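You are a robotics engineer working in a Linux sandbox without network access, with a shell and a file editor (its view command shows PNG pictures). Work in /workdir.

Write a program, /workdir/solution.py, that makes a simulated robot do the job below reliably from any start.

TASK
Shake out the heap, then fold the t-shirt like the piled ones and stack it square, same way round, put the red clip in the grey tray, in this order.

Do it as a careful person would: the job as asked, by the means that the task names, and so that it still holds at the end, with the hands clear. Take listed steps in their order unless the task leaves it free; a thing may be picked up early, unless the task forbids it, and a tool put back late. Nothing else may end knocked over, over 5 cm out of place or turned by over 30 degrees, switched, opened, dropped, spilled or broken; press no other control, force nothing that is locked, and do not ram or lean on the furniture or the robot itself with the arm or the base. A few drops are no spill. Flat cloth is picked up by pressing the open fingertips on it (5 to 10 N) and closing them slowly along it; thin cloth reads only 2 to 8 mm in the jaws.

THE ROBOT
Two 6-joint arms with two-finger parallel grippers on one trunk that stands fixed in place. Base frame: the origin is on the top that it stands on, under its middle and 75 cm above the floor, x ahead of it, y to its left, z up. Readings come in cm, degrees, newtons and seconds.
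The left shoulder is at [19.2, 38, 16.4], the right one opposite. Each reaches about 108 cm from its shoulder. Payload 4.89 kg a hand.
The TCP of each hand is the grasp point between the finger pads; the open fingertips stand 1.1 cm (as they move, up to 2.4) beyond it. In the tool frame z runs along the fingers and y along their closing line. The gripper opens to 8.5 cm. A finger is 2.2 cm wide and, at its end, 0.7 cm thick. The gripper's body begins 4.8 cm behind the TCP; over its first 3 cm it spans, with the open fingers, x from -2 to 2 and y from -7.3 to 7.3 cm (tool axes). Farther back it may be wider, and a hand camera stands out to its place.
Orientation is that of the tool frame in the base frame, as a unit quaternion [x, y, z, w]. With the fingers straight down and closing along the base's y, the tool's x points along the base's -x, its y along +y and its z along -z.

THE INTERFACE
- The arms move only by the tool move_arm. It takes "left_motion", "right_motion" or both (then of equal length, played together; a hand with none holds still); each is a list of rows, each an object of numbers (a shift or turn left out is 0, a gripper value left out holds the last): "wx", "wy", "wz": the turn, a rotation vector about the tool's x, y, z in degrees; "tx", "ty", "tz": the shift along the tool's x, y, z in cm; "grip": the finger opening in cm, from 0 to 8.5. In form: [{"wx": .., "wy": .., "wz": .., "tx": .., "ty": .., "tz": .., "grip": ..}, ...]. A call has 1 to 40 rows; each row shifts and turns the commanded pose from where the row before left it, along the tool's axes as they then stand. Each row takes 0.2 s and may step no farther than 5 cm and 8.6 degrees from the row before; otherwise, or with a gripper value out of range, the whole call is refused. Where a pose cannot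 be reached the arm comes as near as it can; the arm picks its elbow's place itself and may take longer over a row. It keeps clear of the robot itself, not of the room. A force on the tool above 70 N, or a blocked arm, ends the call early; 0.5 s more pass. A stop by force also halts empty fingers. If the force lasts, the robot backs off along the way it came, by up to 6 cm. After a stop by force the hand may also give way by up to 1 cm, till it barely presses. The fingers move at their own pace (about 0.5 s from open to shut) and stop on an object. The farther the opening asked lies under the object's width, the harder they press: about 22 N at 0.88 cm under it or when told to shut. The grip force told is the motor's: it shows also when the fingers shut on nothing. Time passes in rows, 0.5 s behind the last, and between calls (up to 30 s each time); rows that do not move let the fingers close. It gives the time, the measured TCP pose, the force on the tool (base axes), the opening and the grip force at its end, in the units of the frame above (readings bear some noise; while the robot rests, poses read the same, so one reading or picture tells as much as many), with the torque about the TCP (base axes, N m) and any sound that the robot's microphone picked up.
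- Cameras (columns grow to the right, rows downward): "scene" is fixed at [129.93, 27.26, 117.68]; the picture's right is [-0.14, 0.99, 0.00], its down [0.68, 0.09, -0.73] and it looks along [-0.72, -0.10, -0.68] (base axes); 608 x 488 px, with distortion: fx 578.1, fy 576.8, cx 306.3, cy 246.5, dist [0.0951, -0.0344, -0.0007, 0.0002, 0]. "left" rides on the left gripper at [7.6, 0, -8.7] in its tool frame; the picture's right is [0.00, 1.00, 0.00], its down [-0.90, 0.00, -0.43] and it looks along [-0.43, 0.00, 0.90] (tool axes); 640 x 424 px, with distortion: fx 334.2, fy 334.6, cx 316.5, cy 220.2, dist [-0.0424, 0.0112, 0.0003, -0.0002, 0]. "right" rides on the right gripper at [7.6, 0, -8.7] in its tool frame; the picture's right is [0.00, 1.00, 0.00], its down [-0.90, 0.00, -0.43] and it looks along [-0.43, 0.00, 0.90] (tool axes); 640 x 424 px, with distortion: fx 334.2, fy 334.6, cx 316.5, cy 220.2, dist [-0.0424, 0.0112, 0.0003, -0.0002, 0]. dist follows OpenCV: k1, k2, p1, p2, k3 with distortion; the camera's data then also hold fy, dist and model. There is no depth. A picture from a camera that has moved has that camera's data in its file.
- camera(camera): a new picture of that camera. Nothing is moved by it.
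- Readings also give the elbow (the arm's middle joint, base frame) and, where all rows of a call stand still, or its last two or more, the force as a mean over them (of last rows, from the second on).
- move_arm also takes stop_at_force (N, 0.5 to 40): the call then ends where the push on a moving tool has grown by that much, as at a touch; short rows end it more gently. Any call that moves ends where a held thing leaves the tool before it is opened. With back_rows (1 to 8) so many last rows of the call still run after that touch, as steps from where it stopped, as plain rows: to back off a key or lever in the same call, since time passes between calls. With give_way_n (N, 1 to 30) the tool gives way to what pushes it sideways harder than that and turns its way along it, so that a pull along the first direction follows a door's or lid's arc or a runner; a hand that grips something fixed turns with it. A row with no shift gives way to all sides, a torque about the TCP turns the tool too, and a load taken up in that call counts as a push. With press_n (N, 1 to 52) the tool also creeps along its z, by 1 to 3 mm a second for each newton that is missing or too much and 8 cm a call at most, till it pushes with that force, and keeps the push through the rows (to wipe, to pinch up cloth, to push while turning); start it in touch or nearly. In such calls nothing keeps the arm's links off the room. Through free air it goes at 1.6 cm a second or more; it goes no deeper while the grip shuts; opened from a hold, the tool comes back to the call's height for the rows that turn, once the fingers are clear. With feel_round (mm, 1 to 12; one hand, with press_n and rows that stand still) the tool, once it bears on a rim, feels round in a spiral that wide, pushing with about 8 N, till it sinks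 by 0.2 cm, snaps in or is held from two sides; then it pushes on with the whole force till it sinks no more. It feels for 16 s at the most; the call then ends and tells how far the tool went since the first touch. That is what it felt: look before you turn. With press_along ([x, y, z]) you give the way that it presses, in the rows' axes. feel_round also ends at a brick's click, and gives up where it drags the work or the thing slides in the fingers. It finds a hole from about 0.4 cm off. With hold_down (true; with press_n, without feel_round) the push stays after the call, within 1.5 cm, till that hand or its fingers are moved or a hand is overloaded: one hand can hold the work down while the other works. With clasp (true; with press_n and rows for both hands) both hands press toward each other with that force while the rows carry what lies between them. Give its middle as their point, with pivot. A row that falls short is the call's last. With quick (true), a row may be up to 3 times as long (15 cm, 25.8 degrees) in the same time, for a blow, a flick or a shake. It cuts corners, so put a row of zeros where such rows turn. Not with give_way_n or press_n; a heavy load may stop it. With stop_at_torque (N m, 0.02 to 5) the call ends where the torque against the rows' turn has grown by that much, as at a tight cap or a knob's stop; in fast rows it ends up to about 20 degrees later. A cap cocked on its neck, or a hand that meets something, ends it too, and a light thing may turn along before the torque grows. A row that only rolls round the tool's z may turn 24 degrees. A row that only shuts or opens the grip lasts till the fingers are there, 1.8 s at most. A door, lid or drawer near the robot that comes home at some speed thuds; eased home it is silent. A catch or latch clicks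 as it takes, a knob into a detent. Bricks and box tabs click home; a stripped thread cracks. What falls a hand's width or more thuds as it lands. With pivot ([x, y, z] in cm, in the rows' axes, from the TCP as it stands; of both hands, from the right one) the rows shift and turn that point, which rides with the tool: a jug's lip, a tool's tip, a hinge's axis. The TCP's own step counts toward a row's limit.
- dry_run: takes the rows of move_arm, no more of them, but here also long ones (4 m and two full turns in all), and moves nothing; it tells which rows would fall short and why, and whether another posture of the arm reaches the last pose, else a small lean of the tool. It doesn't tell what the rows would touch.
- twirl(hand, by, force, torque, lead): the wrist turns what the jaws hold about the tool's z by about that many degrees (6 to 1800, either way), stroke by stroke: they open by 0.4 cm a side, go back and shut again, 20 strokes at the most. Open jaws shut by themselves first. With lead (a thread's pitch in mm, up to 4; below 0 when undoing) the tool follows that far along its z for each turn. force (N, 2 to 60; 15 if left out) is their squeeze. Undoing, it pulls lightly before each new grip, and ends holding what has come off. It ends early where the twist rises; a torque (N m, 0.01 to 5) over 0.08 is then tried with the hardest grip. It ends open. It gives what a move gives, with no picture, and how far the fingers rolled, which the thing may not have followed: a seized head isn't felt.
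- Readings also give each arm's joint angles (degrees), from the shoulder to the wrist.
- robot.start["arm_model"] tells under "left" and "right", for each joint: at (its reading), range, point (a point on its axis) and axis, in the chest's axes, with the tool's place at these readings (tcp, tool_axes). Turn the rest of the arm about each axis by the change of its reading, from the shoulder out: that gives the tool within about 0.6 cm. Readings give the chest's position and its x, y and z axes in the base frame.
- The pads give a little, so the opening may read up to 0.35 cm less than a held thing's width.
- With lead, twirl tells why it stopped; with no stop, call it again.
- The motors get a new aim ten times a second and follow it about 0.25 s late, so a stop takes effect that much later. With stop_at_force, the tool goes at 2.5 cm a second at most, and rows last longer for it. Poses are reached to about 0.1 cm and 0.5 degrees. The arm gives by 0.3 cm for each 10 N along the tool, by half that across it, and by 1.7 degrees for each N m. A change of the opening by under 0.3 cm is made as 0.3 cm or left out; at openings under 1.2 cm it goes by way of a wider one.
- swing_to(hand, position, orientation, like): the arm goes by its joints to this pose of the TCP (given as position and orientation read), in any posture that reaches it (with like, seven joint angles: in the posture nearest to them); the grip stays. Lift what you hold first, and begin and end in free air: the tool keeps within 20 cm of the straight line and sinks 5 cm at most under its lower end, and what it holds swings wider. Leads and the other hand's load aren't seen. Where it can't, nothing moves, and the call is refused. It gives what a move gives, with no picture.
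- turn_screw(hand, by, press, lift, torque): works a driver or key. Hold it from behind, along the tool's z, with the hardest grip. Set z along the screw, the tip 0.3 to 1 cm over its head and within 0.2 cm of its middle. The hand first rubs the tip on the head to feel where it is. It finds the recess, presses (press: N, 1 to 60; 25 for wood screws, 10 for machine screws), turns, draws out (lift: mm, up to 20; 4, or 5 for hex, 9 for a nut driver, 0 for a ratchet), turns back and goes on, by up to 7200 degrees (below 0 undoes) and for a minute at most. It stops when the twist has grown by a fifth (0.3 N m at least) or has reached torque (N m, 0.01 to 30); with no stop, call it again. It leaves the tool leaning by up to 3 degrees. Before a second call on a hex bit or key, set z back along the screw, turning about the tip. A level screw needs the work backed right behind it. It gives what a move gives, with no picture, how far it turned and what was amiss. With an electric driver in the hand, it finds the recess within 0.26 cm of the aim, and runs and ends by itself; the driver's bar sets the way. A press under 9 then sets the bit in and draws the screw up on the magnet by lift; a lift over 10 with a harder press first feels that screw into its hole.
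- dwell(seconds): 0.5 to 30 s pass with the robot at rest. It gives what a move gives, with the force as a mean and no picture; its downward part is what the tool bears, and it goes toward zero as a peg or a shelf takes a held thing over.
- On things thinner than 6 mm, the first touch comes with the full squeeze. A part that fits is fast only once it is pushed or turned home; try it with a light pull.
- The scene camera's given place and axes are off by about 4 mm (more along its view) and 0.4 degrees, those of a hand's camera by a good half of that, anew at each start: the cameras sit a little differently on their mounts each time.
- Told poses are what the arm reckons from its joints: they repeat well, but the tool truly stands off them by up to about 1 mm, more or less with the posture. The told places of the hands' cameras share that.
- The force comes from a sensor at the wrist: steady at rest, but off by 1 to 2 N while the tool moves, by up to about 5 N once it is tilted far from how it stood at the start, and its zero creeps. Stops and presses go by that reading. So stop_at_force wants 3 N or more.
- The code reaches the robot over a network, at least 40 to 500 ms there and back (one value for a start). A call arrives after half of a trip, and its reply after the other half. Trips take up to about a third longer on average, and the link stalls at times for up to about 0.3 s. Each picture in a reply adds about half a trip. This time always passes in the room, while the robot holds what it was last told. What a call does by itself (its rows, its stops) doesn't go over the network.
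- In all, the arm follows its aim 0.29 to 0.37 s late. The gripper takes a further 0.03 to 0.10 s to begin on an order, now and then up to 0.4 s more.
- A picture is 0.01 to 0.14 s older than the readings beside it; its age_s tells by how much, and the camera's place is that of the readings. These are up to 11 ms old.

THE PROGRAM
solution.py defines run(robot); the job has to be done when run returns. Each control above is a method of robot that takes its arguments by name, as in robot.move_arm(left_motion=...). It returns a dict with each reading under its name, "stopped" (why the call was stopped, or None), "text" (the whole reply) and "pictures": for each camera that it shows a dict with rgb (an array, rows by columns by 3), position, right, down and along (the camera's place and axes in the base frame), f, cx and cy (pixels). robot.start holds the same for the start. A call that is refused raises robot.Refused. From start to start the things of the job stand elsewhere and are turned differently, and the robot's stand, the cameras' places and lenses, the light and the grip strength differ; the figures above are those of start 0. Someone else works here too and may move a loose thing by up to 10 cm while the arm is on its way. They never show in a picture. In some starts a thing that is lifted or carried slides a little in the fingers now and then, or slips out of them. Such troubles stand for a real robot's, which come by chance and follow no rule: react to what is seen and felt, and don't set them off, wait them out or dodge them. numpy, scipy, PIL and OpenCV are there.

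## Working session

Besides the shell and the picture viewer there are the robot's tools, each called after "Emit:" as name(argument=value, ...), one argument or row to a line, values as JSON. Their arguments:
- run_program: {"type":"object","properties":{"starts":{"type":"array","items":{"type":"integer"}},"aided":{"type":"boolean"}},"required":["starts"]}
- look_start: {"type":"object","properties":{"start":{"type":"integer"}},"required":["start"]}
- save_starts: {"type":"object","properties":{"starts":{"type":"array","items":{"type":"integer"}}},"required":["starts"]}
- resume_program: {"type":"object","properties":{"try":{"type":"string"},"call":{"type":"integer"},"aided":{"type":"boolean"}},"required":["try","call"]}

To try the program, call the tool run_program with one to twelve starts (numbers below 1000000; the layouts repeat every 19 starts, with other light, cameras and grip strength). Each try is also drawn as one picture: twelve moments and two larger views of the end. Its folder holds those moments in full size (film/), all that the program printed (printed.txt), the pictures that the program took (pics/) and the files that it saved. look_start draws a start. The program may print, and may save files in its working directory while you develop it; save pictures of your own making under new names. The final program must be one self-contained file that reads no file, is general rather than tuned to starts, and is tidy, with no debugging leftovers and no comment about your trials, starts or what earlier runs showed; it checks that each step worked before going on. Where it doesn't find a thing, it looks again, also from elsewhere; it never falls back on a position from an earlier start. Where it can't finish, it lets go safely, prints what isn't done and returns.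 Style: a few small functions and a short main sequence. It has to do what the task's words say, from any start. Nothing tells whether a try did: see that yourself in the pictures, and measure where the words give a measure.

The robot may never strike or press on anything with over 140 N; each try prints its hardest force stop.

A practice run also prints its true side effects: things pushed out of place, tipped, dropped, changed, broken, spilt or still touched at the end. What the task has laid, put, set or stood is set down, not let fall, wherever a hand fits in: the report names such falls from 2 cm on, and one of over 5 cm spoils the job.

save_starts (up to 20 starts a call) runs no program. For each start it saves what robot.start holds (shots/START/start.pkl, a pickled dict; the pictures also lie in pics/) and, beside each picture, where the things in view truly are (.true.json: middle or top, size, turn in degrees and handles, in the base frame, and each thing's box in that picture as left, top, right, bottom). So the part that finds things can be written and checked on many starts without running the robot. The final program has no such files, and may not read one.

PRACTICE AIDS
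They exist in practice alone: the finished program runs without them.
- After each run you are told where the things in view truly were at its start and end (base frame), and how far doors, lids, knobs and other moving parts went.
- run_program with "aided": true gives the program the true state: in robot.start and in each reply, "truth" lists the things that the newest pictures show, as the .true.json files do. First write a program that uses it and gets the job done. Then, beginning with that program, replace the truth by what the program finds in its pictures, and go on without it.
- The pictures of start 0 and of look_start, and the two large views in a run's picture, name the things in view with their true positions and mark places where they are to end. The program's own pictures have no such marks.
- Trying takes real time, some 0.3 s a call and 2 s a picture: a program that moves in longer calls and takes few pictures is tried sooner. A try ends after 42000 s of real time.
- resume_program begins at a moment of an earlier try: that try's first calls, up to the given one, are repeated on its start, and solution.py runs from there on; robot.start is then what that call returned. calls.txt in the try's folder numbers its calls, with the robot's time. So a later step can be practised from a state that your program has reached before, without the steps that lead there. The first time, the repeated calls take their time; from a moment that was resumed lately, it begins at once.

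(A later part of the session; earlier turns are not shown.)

View /workdir/view/a.png

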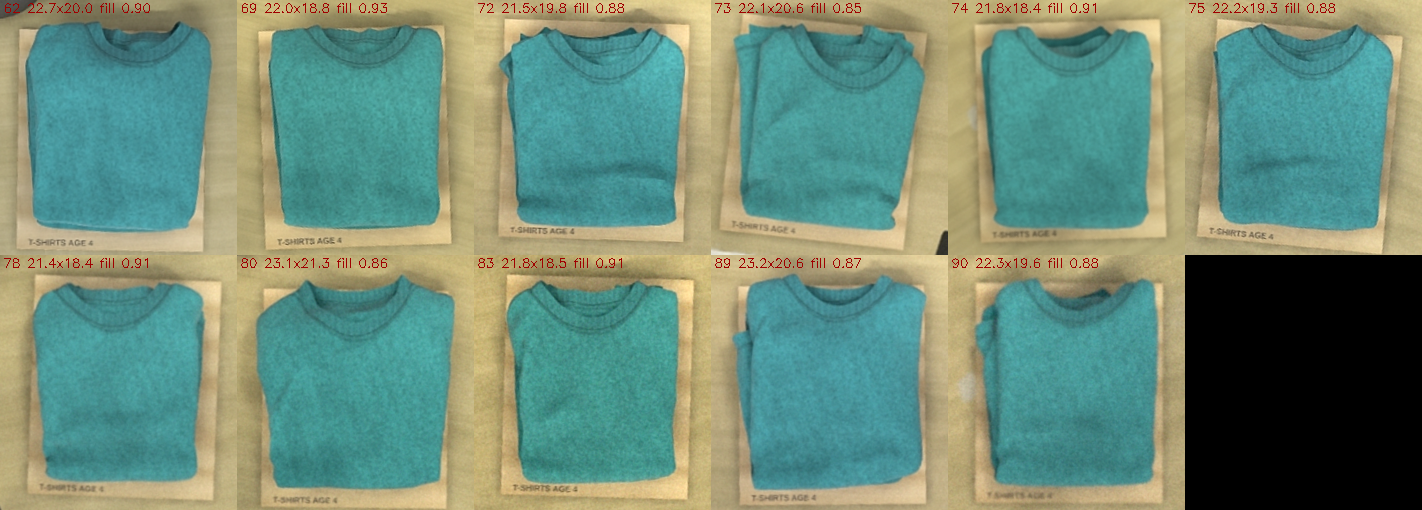

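```bash
cd /workdir; ls dev; cat dev/build.sh; wc -l dev/*.py solution.py
```

```text
b1.py
b2.py
build.sh
clip.py
coll.py
core.py
crop.py
debug.py
e1.py
e2.py
e3.py
e4.py
e5.py
e6.py
e7.py
e8.py
ed.py
exp.py
faces.pkl
finals.py
find.py
fold.py
grip.py
kin.py
layouts.py
lib.py
lib_old.py
main.py
mk.sh
mock.py
mont.py
off.py
orth.py
pic.py
see.sh
seq.py
sim.py
spread.py
survey.py
t1.py
t2.py
t3.py
t4.py
t5.py
t6.py
t7.py
t8.py
t9.py
tops.py
truth030.py
#!/bin/bash
# build.sh [body file or -]: whole program with logging; an optional body overrides run()
cd /workdir/dev; cat core.py find.py survey.py grip.py spread.py fold.py clip.py main.py debug.py "$@" > /workdir/solution.py; python3 -m pyflakes /workdir/solution.py 2>/dev/null | head; python3 -m py_compile /workdir/solution.py
     7 dev/b1.py
    22 dev/b2.py
    60 dev/clip.py
    47 dev/coll.py
   229 dev/core.py
    13 dev/crop.py
    29 dev/debug.py
    10 dev/e1.py
   245 dev/e2.py
    20 dev/e3.py
     7 dev/e4.py
    17 dev/e5.py
    87 dev/e6.py
    10 dev/e7.py
     4 dev/e8.py
     4 dev/ed.py
    28 dev/exp.py
    13 dev/finals.py
   211 dev/find.py
   105 dev/fold.py
    86 dev/grip.py
    27 dev/kin.py
    25 dev/layouts.py
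   261 dev/lib.py
   261 dev/lib_old.py
    50 dev/main.py
    27 dev/mock.py
    15 dev/mont.py
     8 dev/off.py
    17 dev/orth.py
     7 dev/pic.py
    16 dev/seq.py
    24 dev/sim.py
   230 dev/spread.py
    84 dev/survey.py
    27 dev/t1.py
    16 dev/t2.py
    17 dev/t3.py
     9 dev/t4.py
    14 dev/t5.py
    16 dev/t6.py
     9 dev/t7.py
     9 dev/t8.py
    12 dev/t9.py
     8 dev/tops.py
     3 dev/truth030.py
  1084 solution.py
  3530 total
```

```bash
cd /workdir/dev; cat core.py find.py
```

```text
from contextlib import suppress
from typing import NamedTuple

import cv2
import numpy as np
from scipy import ndimage
from scipy.spatial.transform import Rotation as Rot
from scipy.stats import theilslopes

HANDS = ('left', 'right')
SIDE = {'left': 1, 'right': -1}
OTHER = {'left': 'right', 'right': 'left'}
BASE = {'left': np.array([6.0, 42.0]), 'right': np.array([6.0, -42.0])}
DOWN = Rot.from_quat([0, 1, 0, 0])
TIP = 2.47                      # shut fingertips beyond the TCP
EYE = np.array([7.6, 0, -8.7])  # hand camera in the tool frame
EYE_TILT = 25.5
HEM_X = 11.0                    # where the hem of the spread shirt lies
NEAREST = 13.2                  # x of the nearest pinch in front of the camera pole
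LENGTH, WIDTH = 43.2, 31.4      # of the shirt's body as it lies
ATTEMPTS = 4


class Trouble(Exception):
    """A step did not work."""


def unit(deg):
    return np.array([np.cos(np.radians(deg)), np.sin(np.radians(deg))])


def heading(v):
    return float(np.degrees(np.arctan2(v[1], v[0])))


def norm(v):
    return float(np.linalg.norm(v))


# ---------------------------------------------------------------- arms

def pose(xy, z, yaw, lean=(0, 0), grip=np.nan):
    """Fingertip place, yaw, the way the fingers point off the vertical (degrees), opening."""
    return np.array([xy[0], xy[1], z, yaw, lean[0], lean[1], grip], float)


def rotation(q):
    return Rot.from_rotvec([q[5], -q[4], 0], degrees=True) * Rot.from_euler('z', q[3], degrees=True) * DOWN


def tool(q):
    R = rotation(q)
    return q[:3] - R.apply([0, 0, TIP]), R


def touching(xy, z, yaw, lean, grip):
    """The pose in which the lowest corner of the fingertips is at height z."""
    q = pose(xy, 0, yaw, lean, grip)
    short = TIP - np.interp(grip, [2, 3, 4, 5, 7, 8.5], [2.47, 2.42, 2.3, 2.14, 1.68, 1.13])
    corners = [(i * 1.1, j * (grip / 2 + 0.7), -short) for i in (-1, 1) for j in (-1, 1)]
    q[2] = z - rotation(q).apply(corners)[:, 2].min()
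    return q


def overhead(xy, z, yaw=0, tilt=0):
    """The pose in which the hand camera looks down from (xy, z), tilted toward the yaw."""
    q = pose(xy, z, yaw, (tilt - EYE_TILT) * unit(yaw), 8.5)
    q[:3] += rotation(q).apply([0, 0, TIP] - EYE)
    return q


def pair(middle, z, angle, half, ahead=0, aside=0, inward=4):
    """Both hands side by side, facing the angle, their jaws closing along it."""
    u, v = unit(angle), unit(angle + 90)
    return {h: pose(middle + SIDE[h] * half * v, z, angle - 90 * SIDE[h], ahead * u + (aside - SIDE[h] * inward) * v) for h in HANDS}


def elbow_room(hand, q):
    """Below zero where the elbow would come near the wall behind, or the wrist near the shoulder."""
    p, R = tool(q)
    mirror = np.array([1, -SIDE[hand], 1])
    z = R.apply([0, 0, 1]) * mirror
    d = p * mirror - 24.2 * z - (6, -42, 16.4)
    r = np.hypot(d[0], d[1])
    if r < 14:
        return -1
    u = np.r_[unit(heading(d) - np.degrees(np.arcsin(13.3 / r))), 0]
    n = np.array([-u[1], u[0], 0])
    a = np.cross(z, n)
    w = d - 10 * a / norm(a)
    span = np.hypot(w @ u, w[2])
    if span < 17:
        return -1
    rise = np.arctan2(w[2], w @ u) + np.arccos(min(1, (42.5 ** 2 + span ** 2 - 39.2 ** 2) / (85 * span)))
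    return 27.5 + 42.5 * np.cos(rise) * u[0] + min(-4 * n[0], 18 * n[0]) - 6.2 * abs(u[0])


def leaned(hand, q, deg):
    """The pose with the fingers pointing that much more toward the arm's base."""
    return q + np.r_[0, 0, 0, 0, deg * unit(heading(BASE[hand] - q[:2])), 0]


def lean_needed(hand, q):
    return next((deg for deg in range(0, 50, 2) if elbow_room(hand, leaned(hand, q, deg)) >= 0), 50)


def keep_clear(hand, path):
    """Leans the tool, smoothly, wherever the elbow needs room."""
    i = np.arange(len(path))
    need = (np.array([lean_needed(hand, q) for q in path]) - 5 * abs(i[:, None] - i)).max(1)
    return [leaned(hand, q, deg) for q, deg in zip(path, need)]


def subdivide(paths, step, turn):
    """Splits the legs of the hands' paths, all at the same moments, into short rows."""
    out = {h: path[:1] for h, path in paths.items()}
    for k in range(1, len(next(iter(paths.values())))):
        legs = [(tool(path[k - 1]), tool(path[k]), path[k] - path[k - 1]) for path in paths.values()]
        n = max(max(norm(b[0] - a[0]) / step, (abs(d[3]) + norm(d[4:6])) / turn) for a, b, d in legs)
        n = max(1, int(np.ceil(n)))
        for h, path in paths.items():
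            out[h] += [np.r_[path[k - 1][:6] + (path[k] - path[k - 1])[:6] * (i + 1) / n, path[k][6]] for i in range(n)]
    return out


def row(a, b, grip):
    shift = a[1].inv().apply(b[0] - a[0])
    turn = (a[1].inv() * b[1]).as_rotvec(degrees=True)
    out = dict(zip(('tx', 'ty', 'tz', 'wx', 'wy', 'wz'), map(float, np.r_[shift, turn])))
    return out if np.isnan(grip) else dict(out, grip=float(grip))


class Arms:
    def __init__(self, robot):
        self.robot, self.last = robot, robot.start
        self.aim = {h: self.measured(h) for h in HANDS}

    def measured(self, hand):
        R = Rot.from_quat(self.last[hand + '_orientation'])
        z = R.apply([0, 0, 1])
        lean = np.degrees(np.arccos(np.clip(-z[2], -1, 1))) * unit(heading(z))
        x = (Rot.from_rotvec([-lean[1], lean[0], 0], degrees=True) * R).apply([-1, 0, 0])
        joints = self.last[hand + '_joint angles']
        near = SIDE[hand] * (joints[6] - joints[0])
        p = self.last[hand + '_position'] + TIP * z
        return pose(p, p[2], near + (heading(x) - near + 180) % 360 - 180, lean)

    def at(self, hand, by=(0, 0, 0), grip=np.nan):
        return np.r_[self.aim[hand][:3] + by, self.aim[hand][3:6], grip]

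    def width(self, hand):
        return self.last[hand + '_width']

    def holds(self, hand):
        return 0.08 < self.width(hand) < 2.0

    def apart(self):
        return norm((self.aim['left'] - self.aim['right'])[:3])

    def force(self, hand):
        return np.array(self.last[hand + '_wrist_force'], float)

    def go(self, step=4.6, turn=8.0, options=None, **ways):
        """Moves through the waypoints; both hands reach their k-th waypoints together."""
        ways = {h: [self.aim[h]] + (list(w) if np.ndim(w) == 2 else [w]) for h, w in ways.items()}
        count = max(map(len, ways.values()))
        paths = subdivide({h: w + w[-1:] * (count - len(w)) for h, w in ways.items()}, step, turn)
        paths = {h: path[:1] + keep_clear(h, path[1:]) for h, path in paths.items()}
        self.play(subdivide(paths, step + 0.3, turn + 0.4), **(options or {}))

    def together(self, *pairs, **how):
        self.go(**{h: [p[h] for p in pairs] for h in HANDS}, **how)

    def play(self, paths, **options):
        rows = {h: [row(tool(a), tool(b), b[6]) for a, b in zip(path, path[1:])] for h, path in paths.items()}
        count = len(next(iter(rows.values())))
        for first in range(0, count, 40):
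            self.last = self.robot.move_arm(**{h + '_motion': r[first:first + 40] for h, r in rows.items()}, **options)
            self.aim.update({h: path[min(first + 40, count)] for h, path in paths.items()})
            off = {h: norm(self.measured(h)[:3] - self.aim[h][:3]) for h in paths}
            short = 'out of reach' in self.last['text'] or max(off.values()) > 1.5
            self.aim.update({h: self.measured(h) for h in paths if self.last['stopped'] or short or off[h] > 0.3 + 0.03 * norm(self.force(h))})
            if self.last['stopped'] and 'stop_at_force' in options:
                return
            if self.last['stopped'] or short:
                raise Trouble(self.last['stopped'] or 'an arm fell short')

    def look(self, camera):
        return Picture(self.robot.camera(camera=camera)['pictures'][camera])


# ---------------------------------------------------------------- pictures

class Picture:
    def __init__(self, p):
        self.rgb, self.eye = p['rgb'], np.array(p['position'], float)
        self.axes = np.array([p['right'], p['down'], p['along']], float)
        self.K = np.array([[p['f'], 0, p['cx']], [0, p.get('fy', p['f']), p['cy']], [0, 0, 1]])
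        self.dist = np.array(p.get('dist', np.zeros(5)), float)

    def project(self, points):
        c = (np.asarray(points, float) - self.eye) @ self.axes.T
        x, y = np.moveaxis(c[..., :2] / np.maximum(c[..., 2:], 1e-3), -1, 0)
        r2 = np.minimum(x * x + y * y, 2.0)
        k1, k2, p1, p2, k3 = self.dist
        g = 1 + r2 * (k1 + r2 * (k2 + r2 * k3))
        u = x * g + 2 * p1 * x * y + p2 * (r2 + 2 * x * x)
        v = y * g + p1 * (r2 + 2 * y * y) + 2 * p2 * x * y
        return np.stack([u, v], -1) * self.K.diagonal()[:2] + self.K[:2, 2]

    def rays(self, pixels):
        n = cv2.undistortPoints(np.asarray(pixels, float).reshape(-1, 1, 2), self.K, self.dist).reshape(-1, 2)
        d = np.c_[n, np.ones(len(n))] @ self.axes
        return d / np.linalg.norm(d, axis=1, keepdims=True)

    def on_plane(self, pixels, z):
        d = self.rays(pixels)
        return (self.eye + d * (z - self.eye[2]) / d[:, 2:])[:, :2]

    def sample(self, xy, z):
        """The colours at a grid of places at height z."""
        uv = self.project(np.dstack([xy, np.full(xy.shape[:2], z)])).astype(np.float32)
        return cv2.remap(self.rgb, uv[..., 0], uv[..., 1], cv2.INTER_CUBIC)


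def teal(rgb):
    r, g, b = np.moveaxis(cv2.GaussianBlur(rgb.astype(np.float32), (0, 0), 0.8), -1, 0)
    return (g - r > 0.2 * (g + r) + 2) & (b < 1.22 * g + 2) & (b > 0.6 * g)



def grid(xs, ys, cell):
    return np.dstack(np.meshgrid(np.arange(*xs, cell), np.arange(*ys, cell), indexing='ij'))


def blobs(mask, least):
    """The connected parts of a mask that have that many cells, largest first."""
    count, labels, stats, _ = cv2.connectedComponentsWithStats(cv2.morphologyEx(mask.astype(np.uint8), cv2.MORPH_OPEN, np.ones((3, 3))))
    return [labels == i for i in sorted(range(1, count), key=lambda i: -stats[i, 4]) if stats[i, 4] >= least]


class Box(NamedTuple):
    middle: np.ndarray
    angle: float
    length: float
    width: float
    top: float = 0.0

    def place(self, s, t):
        return self.middle + s * unit(self.angle) + t * unit(self.angle + 90)

    def distance(self, points):
        """From the rim; below zero inside."""
        d = np.asarray(points) - self.middle
        s, t = abs(d @ unit(self.angle)) - self.length / 2, abs(d @ unit(self.angle + 90)) - self.width / 2
        return np.hypot(np.maximum(s, 0), np.maximum(t, 0)) + np.minimum(np.maximum(s, t), 0)


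def box_round(points):
    middle, (a, b), angle = cv2.minAreaRect(np.float32(points))
    return Box(np.array(middle), (angle + 90 * (b > a) + 90) % 180 - 90, max(a, b), min(a, b))


def garments(picture):
    """Each teal thing that the picture shows in full: its places on the table, and whether it is a folded one."""
    xy = grid((-5, 62), (-70, 95), 0.3)
    rgb = picture.sample(xy, 3.0)
    unseen = cv2.dilate((rgb.max(2) == 0).astype(np.uint8), np.ones((7, 7))) > 0
    for blob in blobs(teal(rgb), 80 / 0.3 ** 2):
        if not (blob & unseen).any():
            box = box_round(xy[blob])
            shade = cv2.GaussianBlur(rgb[..., 1].astype(np.float32), (0, 0), 1.5)[cv2.erode(blob.astype(np.uint8), np.ones((13, 13))) > 0]
            filled = blob.sum() * 0.3 ** 2 / (box.length * box.width)
            yield xy[blob], bool(filled > 0.84 and shade.size and shade.std() < 0.1 * shade.mean())


def pile_in(picture, near, top):
    """The top shirt of the pile, with its angle from the collar to the folded edge."""
    xy = grid((near[0] - 20, near[0] + 20), (near[1] - 20, near[1] + 20), 0.15)
    found = blobs(teal(picture.sample(xy, top - 0.6)), 200 / 0.15 ** 2)
    if not found:
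        return None
    points = xy[found[0]]
    box = box_round(points)
    for _ in range(2):
        s, t = (points - box.middle) @ unit(box.angle), (points - box.middle) @ unit(box.angle + 90)
        cuts = np.linspace(-0.3, 0.3, 9) * box.length
        lo, hi = np.array([(t[abs(s - c) < 0.4].min(), t[abs(s - c) < 0.4].max()) for c in cuts]).T
        slope, shift = np.polyfit(cuts, (lo + hi) / 2, 1)
        box = Box(box.place((s.max() + s.min()) / 2, shift), box.angle + np.degrees(np.arctan(slope)), np.ptp(s), np.median(hi - lo), top)

    def unevenness(sign):
        st = grid((box.length / 2 - 7, box.length / 2 - 1.5), (-5, 5), 0.2)
        shade = picture.sample(box.place(sign * st[..., :1], st[..., 1:]), top)[..., 1].astype(np.float32)
        shade = cv2.GaussianBlur(shade - shade.mean(1, keepdims=True), (0, 0), 2) / shade.mean()
        return (shade - shade.mean(0)).std()
    say('pile ends', round(unevenness(-1), 3), round(unevenness(1), 3))
    return box if unevenness(-1) > unevenness(1) else box._replace(angle=box.angle + 180)


def table_edge(picture):
    """How far ahead the table ends."""
    xy = grid((34, 66), (picture.eye[1] - 16, picture.eye[1] + 16), 0.2)
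    rgb = picture.sample(xy, 0)
    blue = np.ma.median(np.ma.array(rgb[..., 2] / (rgb[..., :2].mean(2) + 1), mask=teal(rgb)), 1)
    blue = blue.filled(blue[:10].mean() if blue[:10].count() else blue.min())
    step = np.convolve(blue, np.r_[np.ones(6), -np.ones(6)], 'valid')
    return float(xy[abs(step).argmax() + 6, 0, 0])


def clip_in(picture):
    xy = grid((picture.eye[0] - 35, picture.eye[0] + 20), (picture.eye[1] - 45, picture.eye[1] + 45), 0.1)
    r, g, b = np.moveaxis(cv2.GaussianBlur(picture.sample(xy, 2.0).astype(np.float32), (0, 0), 1), -1, 0)
    boxes = [box_round(xy[blob]) for blob in blobs((r > 1.9 * g + 4) & (r > 1.9 * b + 4), 500)]
    return next((box for box in boxes if 3 < box.length < 9 and 1.2 < box.width < 5), None)


def tray_in(picture, edge):
    """The grey square with a sharp rim on all four sides."""
    cell, half = 0.25, 4.7
    xy = grid((4, edge), (picture.eye[1] - 40, picture.eye[1] + 40), cell)
    rgb = cv2.GaussianBlur(picture.sample(xy, 3.2).astype(np.float32), (0, 0), 0.8) + 4
    blue = rgb[..., 2] / rgb[..., 0]
    plain = (abs(np.log(rgb[..., 1] / rgb[..., 0])) < 0.2) & (rgb[..., 0] > 0.33 * np.percentile(rgb[..., 0], 90))
    grey = plain & (blue > 1.3 * np.percentile(blue[plain], 25))
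    possible = (xy[..., 0] < edge - half) & (np.linalg.norm(xy - BASE['left'], axis=2) > 11)
    shade = np.log(rgb[..., 0])
    gx, gy = np.gradient(shade)
    k = grid((-8, 8.01), (-8, 8.01), cell)
    best = (0, None)
    for angle in range(0, 90, 3):
        def mean(image, where):
            return cv2.filter2D(image.astype(np.float32), -1, (where / where.sum()).astype(np.float32))
        sides = []
        for a in range(angle, angle + 360, 90):
            out, along = k @ unit(a), k @ unit(a + 90)
            rim = np.minimum(abs(gx * unit(a)[0] + gy * unit(a)[1]), 0.2)
            sides.append(mean(rim, (abs(out - half) < 0.5) & (abs(along) < half - 1)))
        inside = np.maximum(abs(k @ unit(angle)), abs(k @ unit(angle + 90)))
        score = possible * np.min(sides, 0) * np.clip(mean(grey, inside < half) - 0.5 * mean(grey, abs(inside - half - 1.6) < 0.6), 0, 1)
        i = np.unravel_index(score.argmax(), score.shape)
        best = max(best, (score[i], Box(xy[i], angle, 2 * half + 0.6, 2 * half + 0.6)), key=lambda e: e[0])
    say('tray score', round(float(best[0]), 3))
    return best[1] if best[0] > 0.03 else None


def hidden_by(pile, picture, xy, z):
    """The places at height z that the picture shows the pile at."""
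    on_top = picture.eye[:2] + (xy - picture.eye[:2]) * (picture.eye[2] - pile.top) / (picture.eye[2] - z)
    return np.minimum(pile.distance(xy), pile.distance(on_top)) < 1.0


class Outline:
    """The shirt's shape on the table, with s along the angle and t to the left of it."""

    def __init__(self, picture, pile, origin, angle, z=0.4):
        self.origin, self.angle = np.array(origin, float), angle
        st = grid((-12, 55), (-34, 34), 0.2)
        xy = self.place(st[..., :1], st[..., 1:])
        found = blobs(teal(picture.sample(xy, z)) & ~hidden_by(pile, picture, xy, z), 150 / 0.2 ** 2)
        if not found:
            raise Trouble('the shirt is not where it was laid')
        self.s, self.t = st[found[0]].T
        self.area = len(self.s) * 0.2 ** 2

    def place(self, s, t):
        return self.origin + s * unit(self.angle) + t * unit(self.angle + 90)

    def side(self, s, sign):
        """How far the cloth reaches to one side at s."""
        return (sign * self.t[abs(self.s - s) < 0.5]).max(initial=-34)

    def start(self, t):
        """Where the cloth begins at t."""
        return self.s[abs(self.t - t) < 0.5].min(initial=55)

    def end(self, t):
        return self.s[abs(self.t - t) < 0.5].max(initial=-12)

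    def corner(self, sign):
        """The near corner on one side."""
        return np.c_[self.s, self.t][(0.9 * sign * self.t - self.s).argmax()]


def cornered(picture, pile, shirt):
    """The outline in the frame of the line between its two near corners."""
    for _ in range(2):
        left, right = shirt.corner(1), shirt.corner(-1)
        shirt = Outline(picture, pile, shirt.place(*(left + right) / 2), shirt.angle + heading(left - right) - 90)
    return shirt


def squared(picture, pile, origin, angle, stretch, z=0.4):
    """The outline in the frame of its own middle line and near end."""
    for _ in range(2):
        o = Outline(picture, pile, origin, angle, z)
        start = np.median([o.start(t) for t in (-6, -3, 0, 3, 6)])
        s = start + np.linspace(*stretch, 12)
        slope, shift = theilslopes([(o.side(v, 1) - o.side(v, -1)) / 2 for v in s], s, method='joint')[:2]
        origin, angle = o.place(start, shift + slope * start), angle + np.degrees(np.arctan(slope))
    return Outline(picture, pile, origin, angle, z)


def shows_front(picture, shirt):
    """Whether the front's low neckline runs across the cloth, well short of the shirt's end."""
    st = grid((22, 48), (-3.5, 3.5), 0.1)
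    rgb = picture.sample(shirt.place(st[..., :1], st[..., 1:]), 0.3)
    neck = int(np.median(teal(rgb).sum(0)))
    if neck < 150:
        raise Trouble('the collar does not lie flat')
    shade = cv2.GaussianBlur(np.log(rgb[..., 1] + 4.0), (0, 0), sigmaX=3, sigmaY=1.2)
    dark = cv2.GaussianBlur(shade, (0, 0), sigmaX=0.1, sigmaY=5) - shade

    def darkest_line(band):
        total = np.zeros(len(band))
        for column in band.T:
            total = ndimage.maximum_filter1d(total, 3) + column
        return total.max() / band.shape[1]
    say('neckline', neck, round(darkest_line(dark[neck - 85:neck - 29]) - darkest_line(dark[neck - 146:neck - 90]), 3))
    return darkest_line(dark[neck - 85:neck - 29]) - darkest_line(dark[neck - 146:neck - 90]) > 0.022


def lowest_tip(pictures, top):
    """The point a little above the lowest tip of the cloth that hangs from top, from its silhouettes."""
    cell = 0.4
    cloud = np.stack(np.meshgrid(np.arange(-17, 17, cell), np.arange(-17, 17, cell), np.arange(-58, -10, cell), indexing='ij'), -1) + top
    inside = np.ones(cloud.shape[:3], bool)
    for picture in pictures:
        mask = cv2.dilate(cv2.morphologyEx(teal(picture.rgb).astype(np.uint8), cv2.MORPH_OPEN, np.ones((3, 3))), np.ones((5, 5)))
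        u, v = np.round(picture.project(cloud[inside])).astype(int).T
        inside[inside] = np.pad(mask, 1)[np.clip(v + 1, 0, mask.shape[0] + 1), np.clip(u + 1, 0, mask.shape[1] + 1)]
    labels, count = ndimage.label(inside)
    if not count:
        raise Trouble('no cloth hangs from the hand')
    points = cloud[labels == np.bincount(labels[inside]).argmax()]
    tip = points[points[:, 2].argmin()]
    for rise in (0.4, 1.2, 2.0):
        ring = points[(abs(points[:, 2] - points[:, 2].min() - rise) < 0.3) & (np.linalg.norm(points[:, :2] - tip[:2], axis=1) < 2)]
        tip = ring.mean(0) if len(ring) else tip
    return tip
```

```bash
cd /workdir/dev; cat survey.py grip.py spread.py
```

```text
# ---------------------------------------------------------------- the work place

class Room(NamedTuple):
    edge: float           # x of the table's front edge
    pile: Box
    others: list          # the tray and the clip
    lane: Box = None      # from the middle of the spread shirt's hem toward its collar
    middle: float = None  # y of the free part of the table

    def gap(self, points):
        """How far the points are from the pile's board and the other things."""
        board = self.pile._replace(length=self.pile.length + 6, width=self.pile.width + 6)
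        return np.min([board.distance(points)] + [thing.distance(points) - 0.7 for thing in self.others], 0)


PARK = {'left': pose((38, 26), 25, -45), 'right': pose((38, -22), 22, 45)}


def view(arms, xy, z=62, hand='left'):
    """A picture from above, the other hand out of the way."""
    low = arms.aim[hand][2] < 20
    arms.go(**{hand: [PARK[hand]] * int(low) + [overhead(xy, z)], OTHER[hand]: PARK[OTHER[hand]]})
    return arms.look(hand)


def search(arms, find, what, *views):
    for args in views:
        found = find(view(arms, *args))
        if found is not None:
            return found
    raise Trouble(f'{what} was not found')


def measure_pile(arms, near, top):
    views = [((max(near[0] + dx, 32), near[1] + dy), z, 'right') for dx, dy, z in ((4, 0, 48), (7, 4, 55), (7, -8, 55))]
    return search(arms, lambda p: pile_in(p, near, top), 'the pile', *views)


def feel_height(arms, xy):
    lean = (-25, 0)
    arms.go(right=touching(xy, 16, 0, lean, 0))
    arms.go(right=touching(xy, 0.5, 0, lean, 0), options={'stop_at_force': 3})
    top = arms.aim['right'][2] - touching(xy, 0, 0, lean, 0)[2]
    arms.go(right=arms.at('right', (3, 0, 16)))
    return top


def plan(room):
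    """Lays the work out so that the shirt, and the fingers at its rim, stay clearest of the things."""
    edge = room.edge

    def crowding(points):
        return (np.maximum(0.8 - room.gap(points), 0) ** 2).sum()

    def lane_cost(lane):
        pinches = np.array([lane.place(s, t) for s in (1, 3, 29.5, 31.5) for t in (-21.5, 21.5)])
        return crowding(pinches) + np.maximum(pinches[:, 0] + 3 - edge, 0).sum() + 0.1 * abs(lane.middle[1] - 9) + 0.3 * lane.angle
    lane = min((Box(np.array([HEM_X + 0.2 * angle, y]), angle, 0, 0) for y in np.arange(6, 13.1, 0.5) for angle in range(8)), key=lane_cost)
    rim = np.array([(x, t) for x in range(16, 28, 2) for t in (-17, 17)] + [(edge - d, t) for d in (3, 6, 9) for t in (-23, 23)])
    return room._replace(lane=lane, middle=min(np.arange(6, 19.1, 0.5), key=lambda y: crowding(rim + (0, y)) + 0.1 * abs(y - 9)))


def survey(arms):
    arms.go(**{h: np.r_[max(arms.aim[h][0], 38), np.clip(arms.aim[h][1], *span), 32, 0, 0, 0, np.nan]
               for h, span in (('left', (26, 58)), ('right', (-40, -22)))})
    picture = view(arms, (38, 32))
    edge = table_edge(picture)
    things = [box for box in (tray_in(picture, edge), clip_in(picture)) if box]
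    near = search(arms, lambda p: next((xy.mean(0) for xy, folded in garments(p) if folded), None), 'the pile',
                  ((36, -22), 55, 'right'), ((40, -42), 60, 'right'), ((38, 10),), ((38, 50),))
    pile = measure_pile(arms, near, feel_height(arms, near))
    room = plan(Room(edge, pile, things))
    say('room', round(edge, 1), pile.middle.round(1), np.round(pile[1:], 1), room.lane[:2], room.middle)
    return room


def survey_again(arms, room):
    """The room with the pile where it is now, unless the shirt blurs its outline."""
    pile = measure_pile(arms, room.pile.middle, room.pile.top)
    say('pile again', pile.middle.round(1), np.round(pile[1:], 1))
    clear = abs(pile.length - room.pile.length) < 1 and abs(pile.width - room.pile.width) < 1 and unit(pile.angle) @ unit(room.pile.angle) > 0
    return plan(room._replace(pile=pile)) if clear else room


# ---------------------------------------------------------------- taking and laying cloth

class Hold(NamedTuple):
    """A pinch: the inner finger's place, the way to the outer one, the tool's yaw and lean; and where it is carried."""
    spot: np.ndarray
    out: np.ndarray
    yaw: float
    lean: np.ndarray
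    travel: np.ndarray = None
    z: float = 0.0
    roll: float = 0.0

    def fingers(self, grip, z):
        return touching(self.spot + self.out * grip / 2, z, self.yaw, self.lean, grip)


def level_hold(hand, spot, out, yaw, **carry):
    """A pinch with both fingertips on the table, leaning no more than the elbow needs."""
    holds = [Hold(spot, out, yaw, sign * deg * unit(yaw), **carry) for deg in range(0, 46, 2) for sign in (1, -1)]
    return next((k for k in holds if all(elbow_room(hand, k.fingers(4, z)) >= 0 for z in (0, 8))), holds[0])


def make_way(left, right):
    """The right hand's pinch, leaning with the left one as far as the wrists need."""
    def wrist(hold):
        p, R = tool(hold.fingers(4, 0))
        return p - R.apply([0, 0, 22])
    along = left.lean @ unit(right.yaw) * unit(right.yaw)
    holds = [right._replace(lean=right.lean + f * (along - right.lean)) for f in np.arange(0, 0.9, 0.1)]
    return next((k for k in holds if norm(wrist(k) - wrist(left)) > 18), holds[-1])


def pinch(arms, holds, opening=4.0, height=0.0):
    """Presses the open fingertips on the cloth and draws the outer one to the inner one."""
    for attempt in range(3):
        arms.go(**{h: k.fingers(opening, height + 5) for h, k in holds.items()})
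        free = {h: arms.force(h)[2] for h in holds}
        arms.go(**{h: [k.fingers(opening, height + z) for z in (2, 0.7, 0.1)] for h, k in holds.items()})
        sink = {h: np.clip((6 + 3 * attempt - arms.force(h)[2] + free[h]) / 30, 0, 0.5) for h in holds}
        arms.go(**{h: [k.fingers(opening * f, height + 0.1 - sink[h]) for f in (1, 0.75, 0.5, 0.25, 0, 0)] for h, k in holds.items()})
        holds = {h: k._replace(spot=k.spot - 0.7 * k.out) for h, k in holds.items() if not arms.holds(h) or arms.width(h) < 0.15}
        if not holds:
            return
        arms.go(**{h: arms.at(h, (0, 0, 3), opening) for h in holds})
    raise Trouble('the fingers did not get the cloth')


def check_held(arms, *hands):
    if not all(map(arms.holds, hands or HANDS)):
        raise Trouble('the cloth slipped out')


def let_go(arms, unroll=None, **away):
    """Opens and draws off, so that the held edge falls the way given; one hand may unroll as it rises."""
    steps = ((0.3, 0.2, 1.5), (0.8, 0.5, 3), (1.6, 1.2, 3), (3, 4, 3), (3, 8, 3))
    arms.go(**{h: [arms.at(h, (*(d * u), up), grip) + np.r_[0, 0, 0, 0, 2 * up * u * (h == unroll), 0] for d, up, grip in steps] for h, u in away.items()})


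def clearance(room, hold):
    return room.gap([hold.spot, hold.spot + 4 * hold.out]).min()


def keep_off(room, hold_at, t, limit):
    """The hold nearest to t, on the way to the limit, whose fingers come down clear of the other things."""
    return max(map(hold_at, np.linspace(t, limit, 13)), key=lambda hold: min(1.2, clearance(room, hold)))


def take_edge(arms, room, shirt, t_left, t_right, facing=None, far=()):
    """Pinches the near edge of the outline, or with the far hands its far edge; returns half their distance."""
    facing = shirt.angle if facing is None else facing
    inset = max(2.3, NEAREST - shirt.place(shirt.start(t_right), t_right)[0])

    def hold(hand, t):
        s = shirt.start(t) + inset
        if hand in far:
            s = min(max(s, shirt.end(t) - 2), room.edge - 3.5 - shirt.place(0, t)[0])
        return level_hold(hand, shirt.place(s, t), -unit(shirt.angle), facing - 90 * SIDE[hand])
    holds = {h: keep_off(room, lambda v: hold(h, v), t, t + 6 * np.sign(t_left + t_right - 2 * t)) for h, t in zip(HANDS, (t_left, t_right))}
    if any(clearance(room, k) < 0.2 or k.spot[0] > room.edge - 1.5 for k in holds.values()):
        raise Trouble('there is no room for the fingers')
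    holds['right'] = make_way(holds['left'], holds['right'])
    arms.go(**{h: [np.r_[PARK[h][:3], np.clip(k.yaw, -150, 150), 0, 0, 4], k.fingers(4, 9)] for h, k in holds.items()})
    pinch(arms, holds)
    return norm(holds['left'].spot - holds['right'].spot) / 2


# ---------------------------------------------------------------- shaking out

def hanger(room, hand):
    return pose((room.edge - 8, room.lane.middle[1]), 68, -90 * SIDE[hand], (0, -45 * SIDE[hand]))


def level(hand, xy, z, swing=0, back=0, grip=np.nan):
    """The hand nearly level, pointing at (xy, z) from its own side."""
    yaw = -SIDE[hand] * (90 + swing)
    return pose(xy - back * unit(yaw), z, yaw, (90 - EYE_TILT) * unit(yaw), grip)


def shirt_in(picture, pile):
    xy = grid((-5, 62), (-70, 95), 0.3)
    found = blobs(teal(picture.sample(xy, 3.0)) & ~hidden_by(pile, picture, xy, 3.0), 100 / 0.3 ** 2)
    if found:
        depth = cv2.distanceTransform(found[0].astype(np.uint8), cv2.DIST_L2, 5)
        return xy[depth > 0.9 * depth.max()].mean(0), found[0].sum() * 0.3 ** 2


def lift_heap(arms, room):
    """Takes the shirt anywhere with the left hand and hangs it up."""
    def find(picture):
        return shirt_in(picture, room.pile)
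    for attempt in range(4):
        near = search(arms, find, 'the shirt', ((38, 28),), ((38, 0),), ((38, 55),))[0]
        xy, area = search(arms, find, 'the shirt', ((max(near[0] + 3, 36), min(near[1], 56)), 52), ((38, 28),))
        hold = Hold(xy - 2 * unit(45), unit(45), -45, np.array([0, np.clip(xy[1] - 45, 0, 22)]))
        arms.go(left=hold.fingers(4, 17))
        if area < 480 and attempt < 2:
            z = 5.5 - 3 * attempt
            arms.go(left=[hold.fingers(4, z)] + [touching(xy, z - dz, hold.yaw, hold.lean, grip) for dz, grip in ((0, 3), (0.4, 1.5), (0, 0))] + [touching(xy, z, hold.yaw, hold.lean, 0) * np.r_[np.ones(6), np.nan]])
        else:
            pinch(arms, {'left': hold}, height=0.2)
        arms.go(left=arms.at('left', (0, 0, 14)))
        if arms.holds('left'):
            top = hanger(room, 'left')
            arms.go(left=[pose(((xy[0] + 46) / 2, min(xy[1], 58)), 44, -70), pose((46, (xy[1] + top[1]) / 2), 56, -90), top],
                    right=[pose((46, -28), 32, 90), level('right', top[:2], 38, 40, 18, 7)])
            return check_held(arms, 'left')
    raise Trouble('the heap could not be taken')


def take_lowest(arms, hand, drop):
    """Takes the lowest tip of what the other hand holds; returns the length of cloth between the hands."""
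    top = arms.aim[OTHER[hand]][:3]
    for _ in range(3):
        pictures = []
        for swing in (40, 20, 0):
            arms.go(**{hand: level(hand, top[:2], top[2] - drop, swing, 18, 7)})
            pictures.append(arms.look(hand))
        check_held(arms, OTHER[hand])
        tip = lowest_tip(pictures, top)
        say('tip', tip.round(1), round(norm(top - tip), 1))
        arms.go(**{hand: [level(hand, tip[:2], tip[2] + dz, 0, back, grip) for dz, back, grip in
                          ((-5, 7, 5.5), (-5, -1.8, 5.5), (-1.2, -1.8, 5.5), (-0.8, -1.8, 3), (-0.4, -1.8, 0), (-0.4, -1.8, np.nan))]})
        if arms.holds(hand):
            return norm(top - tip)
        drop = top[2] - tip[2]
        arms.go(**{hand: level(hand, tip[:2], tip[2] - 5, 0, 8, 7)})
    raise Trouble('the hanging tip could not be taken')


def hand_over(arms, room, taker, length):
    """Raises the tip just taken; the other hand comes down beside it and lets go."""
    giver, low, high = OTHER[taker], arms.at(taker), hanger(room, taker)
    ways = {taker: [], giver: []}
    for f, a in ((0.25, 45), (0.6, 90), (1, 125)):
        ways[taker].append(low + (high - low) * f)
        ways[giver].append(np.r_[ways[taker][-1][:3] + max(0.75 * length, 14) * np.r_[0, SIDE[giver] * unit(a)[1], unit(a)[0]], hanger(room, giver)[3:]])
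    arms.go(**ways)
    away = np.array([0, SIDE[giver], 1.0])
    arms.go(**{giver: [arms.at(giver, d * away, 7) for d in (0.3, 0.6, 0.9, 5)] + [arms.at(giver, (10, 8 * SIDE[giver], 0))]})
    check_held(arms, taker)


def take_two_ends(arms, room):
    """From the heap to two far ends of the shirt, held level; returns half their distance."""
    lift_heap(arms, room)
    hand, length = 'right', take_lowest(arms, 'right', 25)
    for _ in range(3):
        hand_over(arms, room, hand, length)
        hand = OTHER[hand]
        length = take_lowest(arms, hand, 42)
        if length > 38:
            break
    start = {h: arms.at(h) for h in HANDS}
    end = pair(np.array([room.edge - 12, room.lane.middle[1]]), 48, 0, length / 2, inward=25)
    ways = {h: [start[h] + (end[h] - start[h]) * f for f in (1 / 3, 2 / 3, 1)] for h in HANDS}
    for a, b in zip(*(ways[h][:2] for h in HANDS)):
        gap = (a - b)[:3] * (0.85 * length / norm((a - b)[:3]) - 1) / 2
        a[:3] += gap
        b[:3] -= gap
    arms.go(**ways)
    return length / 2


def shake(arms, at, half, limit):
    """Draws the hands apart until the cloth is taut and shakes it; returns half their distance."""
    arms.together(at(half))
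    if half < limit - 0.3:
        arms.together(at(limit), step=0.35, options={'stop_at_force': 3.2})
        say('stretch', round(half, 1), round(arms.apart() / 2, 1), arms.force('left').round(1), arms.force('right').round(1))
        half = max(half, arms.apart() / 2 - 1) if arms.last['stopped'] else limit
        arms.together(at(half))
    arms.play({h: [arms.at(h, (0, 0, dz)) for dz in (0, -10, -10, 0, 0, -10, -10, 0, 0, 0)] for h in HANDS}, quick=True)
    check_held(arms)
    return half


def lay_forward(arms, room, half, first):
    """Shakes the shirt and lays it so that what hangs lowest lies nearest to the robot."""
    def at(x, z, ahead, half, inward=10):
        return pair(np.array([x, room.middle]), z, 0, half, ahead, inward=inward)
    half = shake(arms, lambda half: at(room.edge - 12, 48, 0, half, 25), half, 22)
    near, far = 13 + 0.5 * max(room.middle - 12, 0), room.edge - 3.5
    if first:
        way, step = ((near, 43, -30), (near, 41, -30), (near + 6, 32, -20), (far, 2, 0)), 3.5
    else:
        way, step = ((near, 44, -30), (near, 39, -30), (far - 8.5, 24, -10), (far, 4, 0)), 4.6
    arms.together(*(at(*point, half) for point in way), at(far - 3.5, 2, 0, half), step=step)
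    let_go(arms, **{h: np.array([0.2, 0.5 * SIDE[h]]) for h in HANDS})
    return view(arms, (38, room.middle))


def is_hem(shirt):
    """Whether the near edge is as long as the hem and ends in two square corners."""
    half = (shirt.side(1.5, 1) + shirt.side(1.5, -1)) / 2
    ends = [shirt.start(t) for t in np.linspace(2 - half, half - 2, 5)]
    flare = [(shirt.side(s, sign) - half) / s for s in (5, 8) for sign in (1, -1)]
    say('hem', shirt.origin.round(1), round(shirt.angle, 1), round(half, 1), np.round(ends, 1), np.round(flare, 2), round(shirt.area))
    return abs(2 * half - WIDTH + 1) < 3.5 and -2.5 < min(ends) and max(ends) < 1 and np.abs(flare).max() < 0.33


def take_hem(arms, room, shirt, facing=None):
    ends = (shirt.side(3, 1) - 1.7, 1.7 - shirt.side(3, -1))
    return take_edge(arms, room, shirt, *(ends if facing is None else ends[::-1]), facing) + 0.2


def take_sleeves(arms, room, shirt, slantwise=False):
    """Takes the two outer ends or, of a shirt that lies slantwise, the near sleeve and the end across from it."""
    ends, far = {'left': shirt.t.max() - 2.5, 'right': shirt.t.min() + 2.5}, HANDS
    if slantwise:
        middle = sum(ends.values()) / 2
        hand = max(HANDS, key=lambda h: (shirt.corner(SIDE[h]) - (0, middle)) @ (-1, 0.9 * SIDE[h]))
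        ends[hand], far = shirt.corner(SIDE[hand])[1] - 2.5 * SIDE[hand], [OTHER[hand]]
    half = take_edge(arms, room, shirt, *ends.values(), far=far)
    arms.go(**{h: arms.at(h, (0, 0, 15)) for h in HANDS})
    return min(half, 21)


def find_hem(arms, room, half, first):
    """From two far ends in the hands to the two corners of the hem."""
    for lays_left in range(1 + first, -1, -1):
        picture = lay_forward(arms, room, half, first)
        shirt = Outline(picture, room.pile, (10, room.middle), 0)
        hem = cornered(picture, room.pile, shirt)
        if is_hem(hem) and abs(hem.angle) < 32 and shirt.area > 640:
            return take_hem(arms, room, hem)
        if not lays_left or shirt.area < (550 if first else 680):
            break
        half, first = take_sleeves(arms, room, shirt, first), False
    raise Trouble('the hem did not come to lie open')


def lay_by_hem(arms, room, half):
    """Shakes the shirt and draws it in over the table's edge, which smooths the sleeves and the collar."""
    lane, edge = room.lane, room.edge - room.lane.middle[0]

    def at(s, z, half):
        return pair(lane.place(s, 0), z, lane.angle, half, inward=0)
    arms.together(at(edge - 14, 25, half))
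    half = shake(arms, lambda half: at(edge - 9, 53, half), half, WIDTH / 2 - 1.5)
    arms.together(*(at(s, z, half) for s, z in ((edge + 7, 44), (edge + 7, 25), (edge - 2, 10), (6.5, 6.5), (2.1, 3), (1.7, 2))))
    check_held(arms)
    let_go(arms, **{h: -0.6 * unit(lane.angle) for h in HANDS})
    arms.go(**{h: arms.at(h, (14, 0, 6)) for h in HANDS})
    return squared(view(arms, (38, lane.middle[1])), room.pile, lane.middle, lane.angle, (3, 20))


def turn_round(arms, room, half):
    """Puts the hem down a quarter turn round, changes hands, and turns on."""
    x, y = min(30.5, room.edge - 17.3), room.lane.middle[1]

    def at(x, y, z, angle, ahead=0):
        return pair(np.array([x, y]), z, angle, half, ahead)
    arms.together(at(31, y, 22, 0), at(31, y, 45, 0), at(31, 16, 45, 45, 30), at(x, 23, 45, 90, 50))
    arms.together(at(x, 24, 34, 90, 40), at(x, 24, 18, 90, 20), at(x, 8, 2, 90), step=3.5)
    let_go(arms, **{h: np.array([0, -0.6]) for h in HANDS})
    picture = view(arms, (38, 12))
    hem = cornered(picture, room.pile, Outline(picture, room.pile, (x, 5), 90))
    if not is_hem(hem):
        raise Trouble('the hem did not stay open')
    half = take_hem(arms, room, hem, facing=max(hem.angle - 180, -100))
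    arms.together(at(31, 12, 15, -90), at(31, 13, 36, -90), at(31, 12, 38, -45), at(31, y, 38, 0))
    return half


def lies_flat(shirt, room):
    """Whether the body is a full rectangle, with the sleeves and the collar beyond it."""
    sides = np.array([[shirt.side(s, sign) for sign in (1, -1)] for s in range(2, 34, 2)]) - WIDTH / 2
    ends = [shirt.start(t) for t in (-13.5, -7, 0, 7, 13.5)]
    say('flat', shirt.origin.round(1), round(shirt.angle, 1), sides.min().round(1), sides[:10].max().round(1), np.round(ends, 1), 'reach', round(shirt.t.min(), 1), round(shirt.t.max(), 1), round(shirt.s.max(), 1), round(shirt.area))
    return (sides.min() > -1.4 and sides[:10].max() < 1.4 and sides.max() > 1.5 and np.ptp(ends) < 2
            and abs(shirt.angle - room.lane.angle) < 7 and shirt.s.max() > min(41, room.edge + 1.5 - shirt.origin[0]))


def front_is_up(arms, room, shirt):
    y = shirt.place(40, 0)[1]
    arms.go(left=[pose((50, y + 14), 36, -90), overhead((room.edge + 17, y), 25, -170, 35)])
    picture = arms.look('left')
    say('face', shows_front(picture, shirt), shirt.origin.round(2).tolist(), round(shirt.angle, 2))
    arms.go(left=pose((46, y + 14), 28, -70))
    return shows_front(picture, shirt)


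def spread_out(arms, room):
    """From the heap to a shirt that lies flat, its back up and its hem toward the robot."""
    half = find_hem(arms, room, take_two_ends(arms, room), True)
    for _ in range(6):
        shirt = lay_by_hem(arms, room, half)
        if not lies_flat(shirt, room):
            half = find_hem(arms, room, take_sleeves(arms, room, shirt), False)
        elif front_is_up(arms, room, shirt):
            half = turn_round(arms, room, take_hem(arms, room, shirt))
        else:
            return shirt
    raise Trouble('the shirt did not come to lie flat')
```

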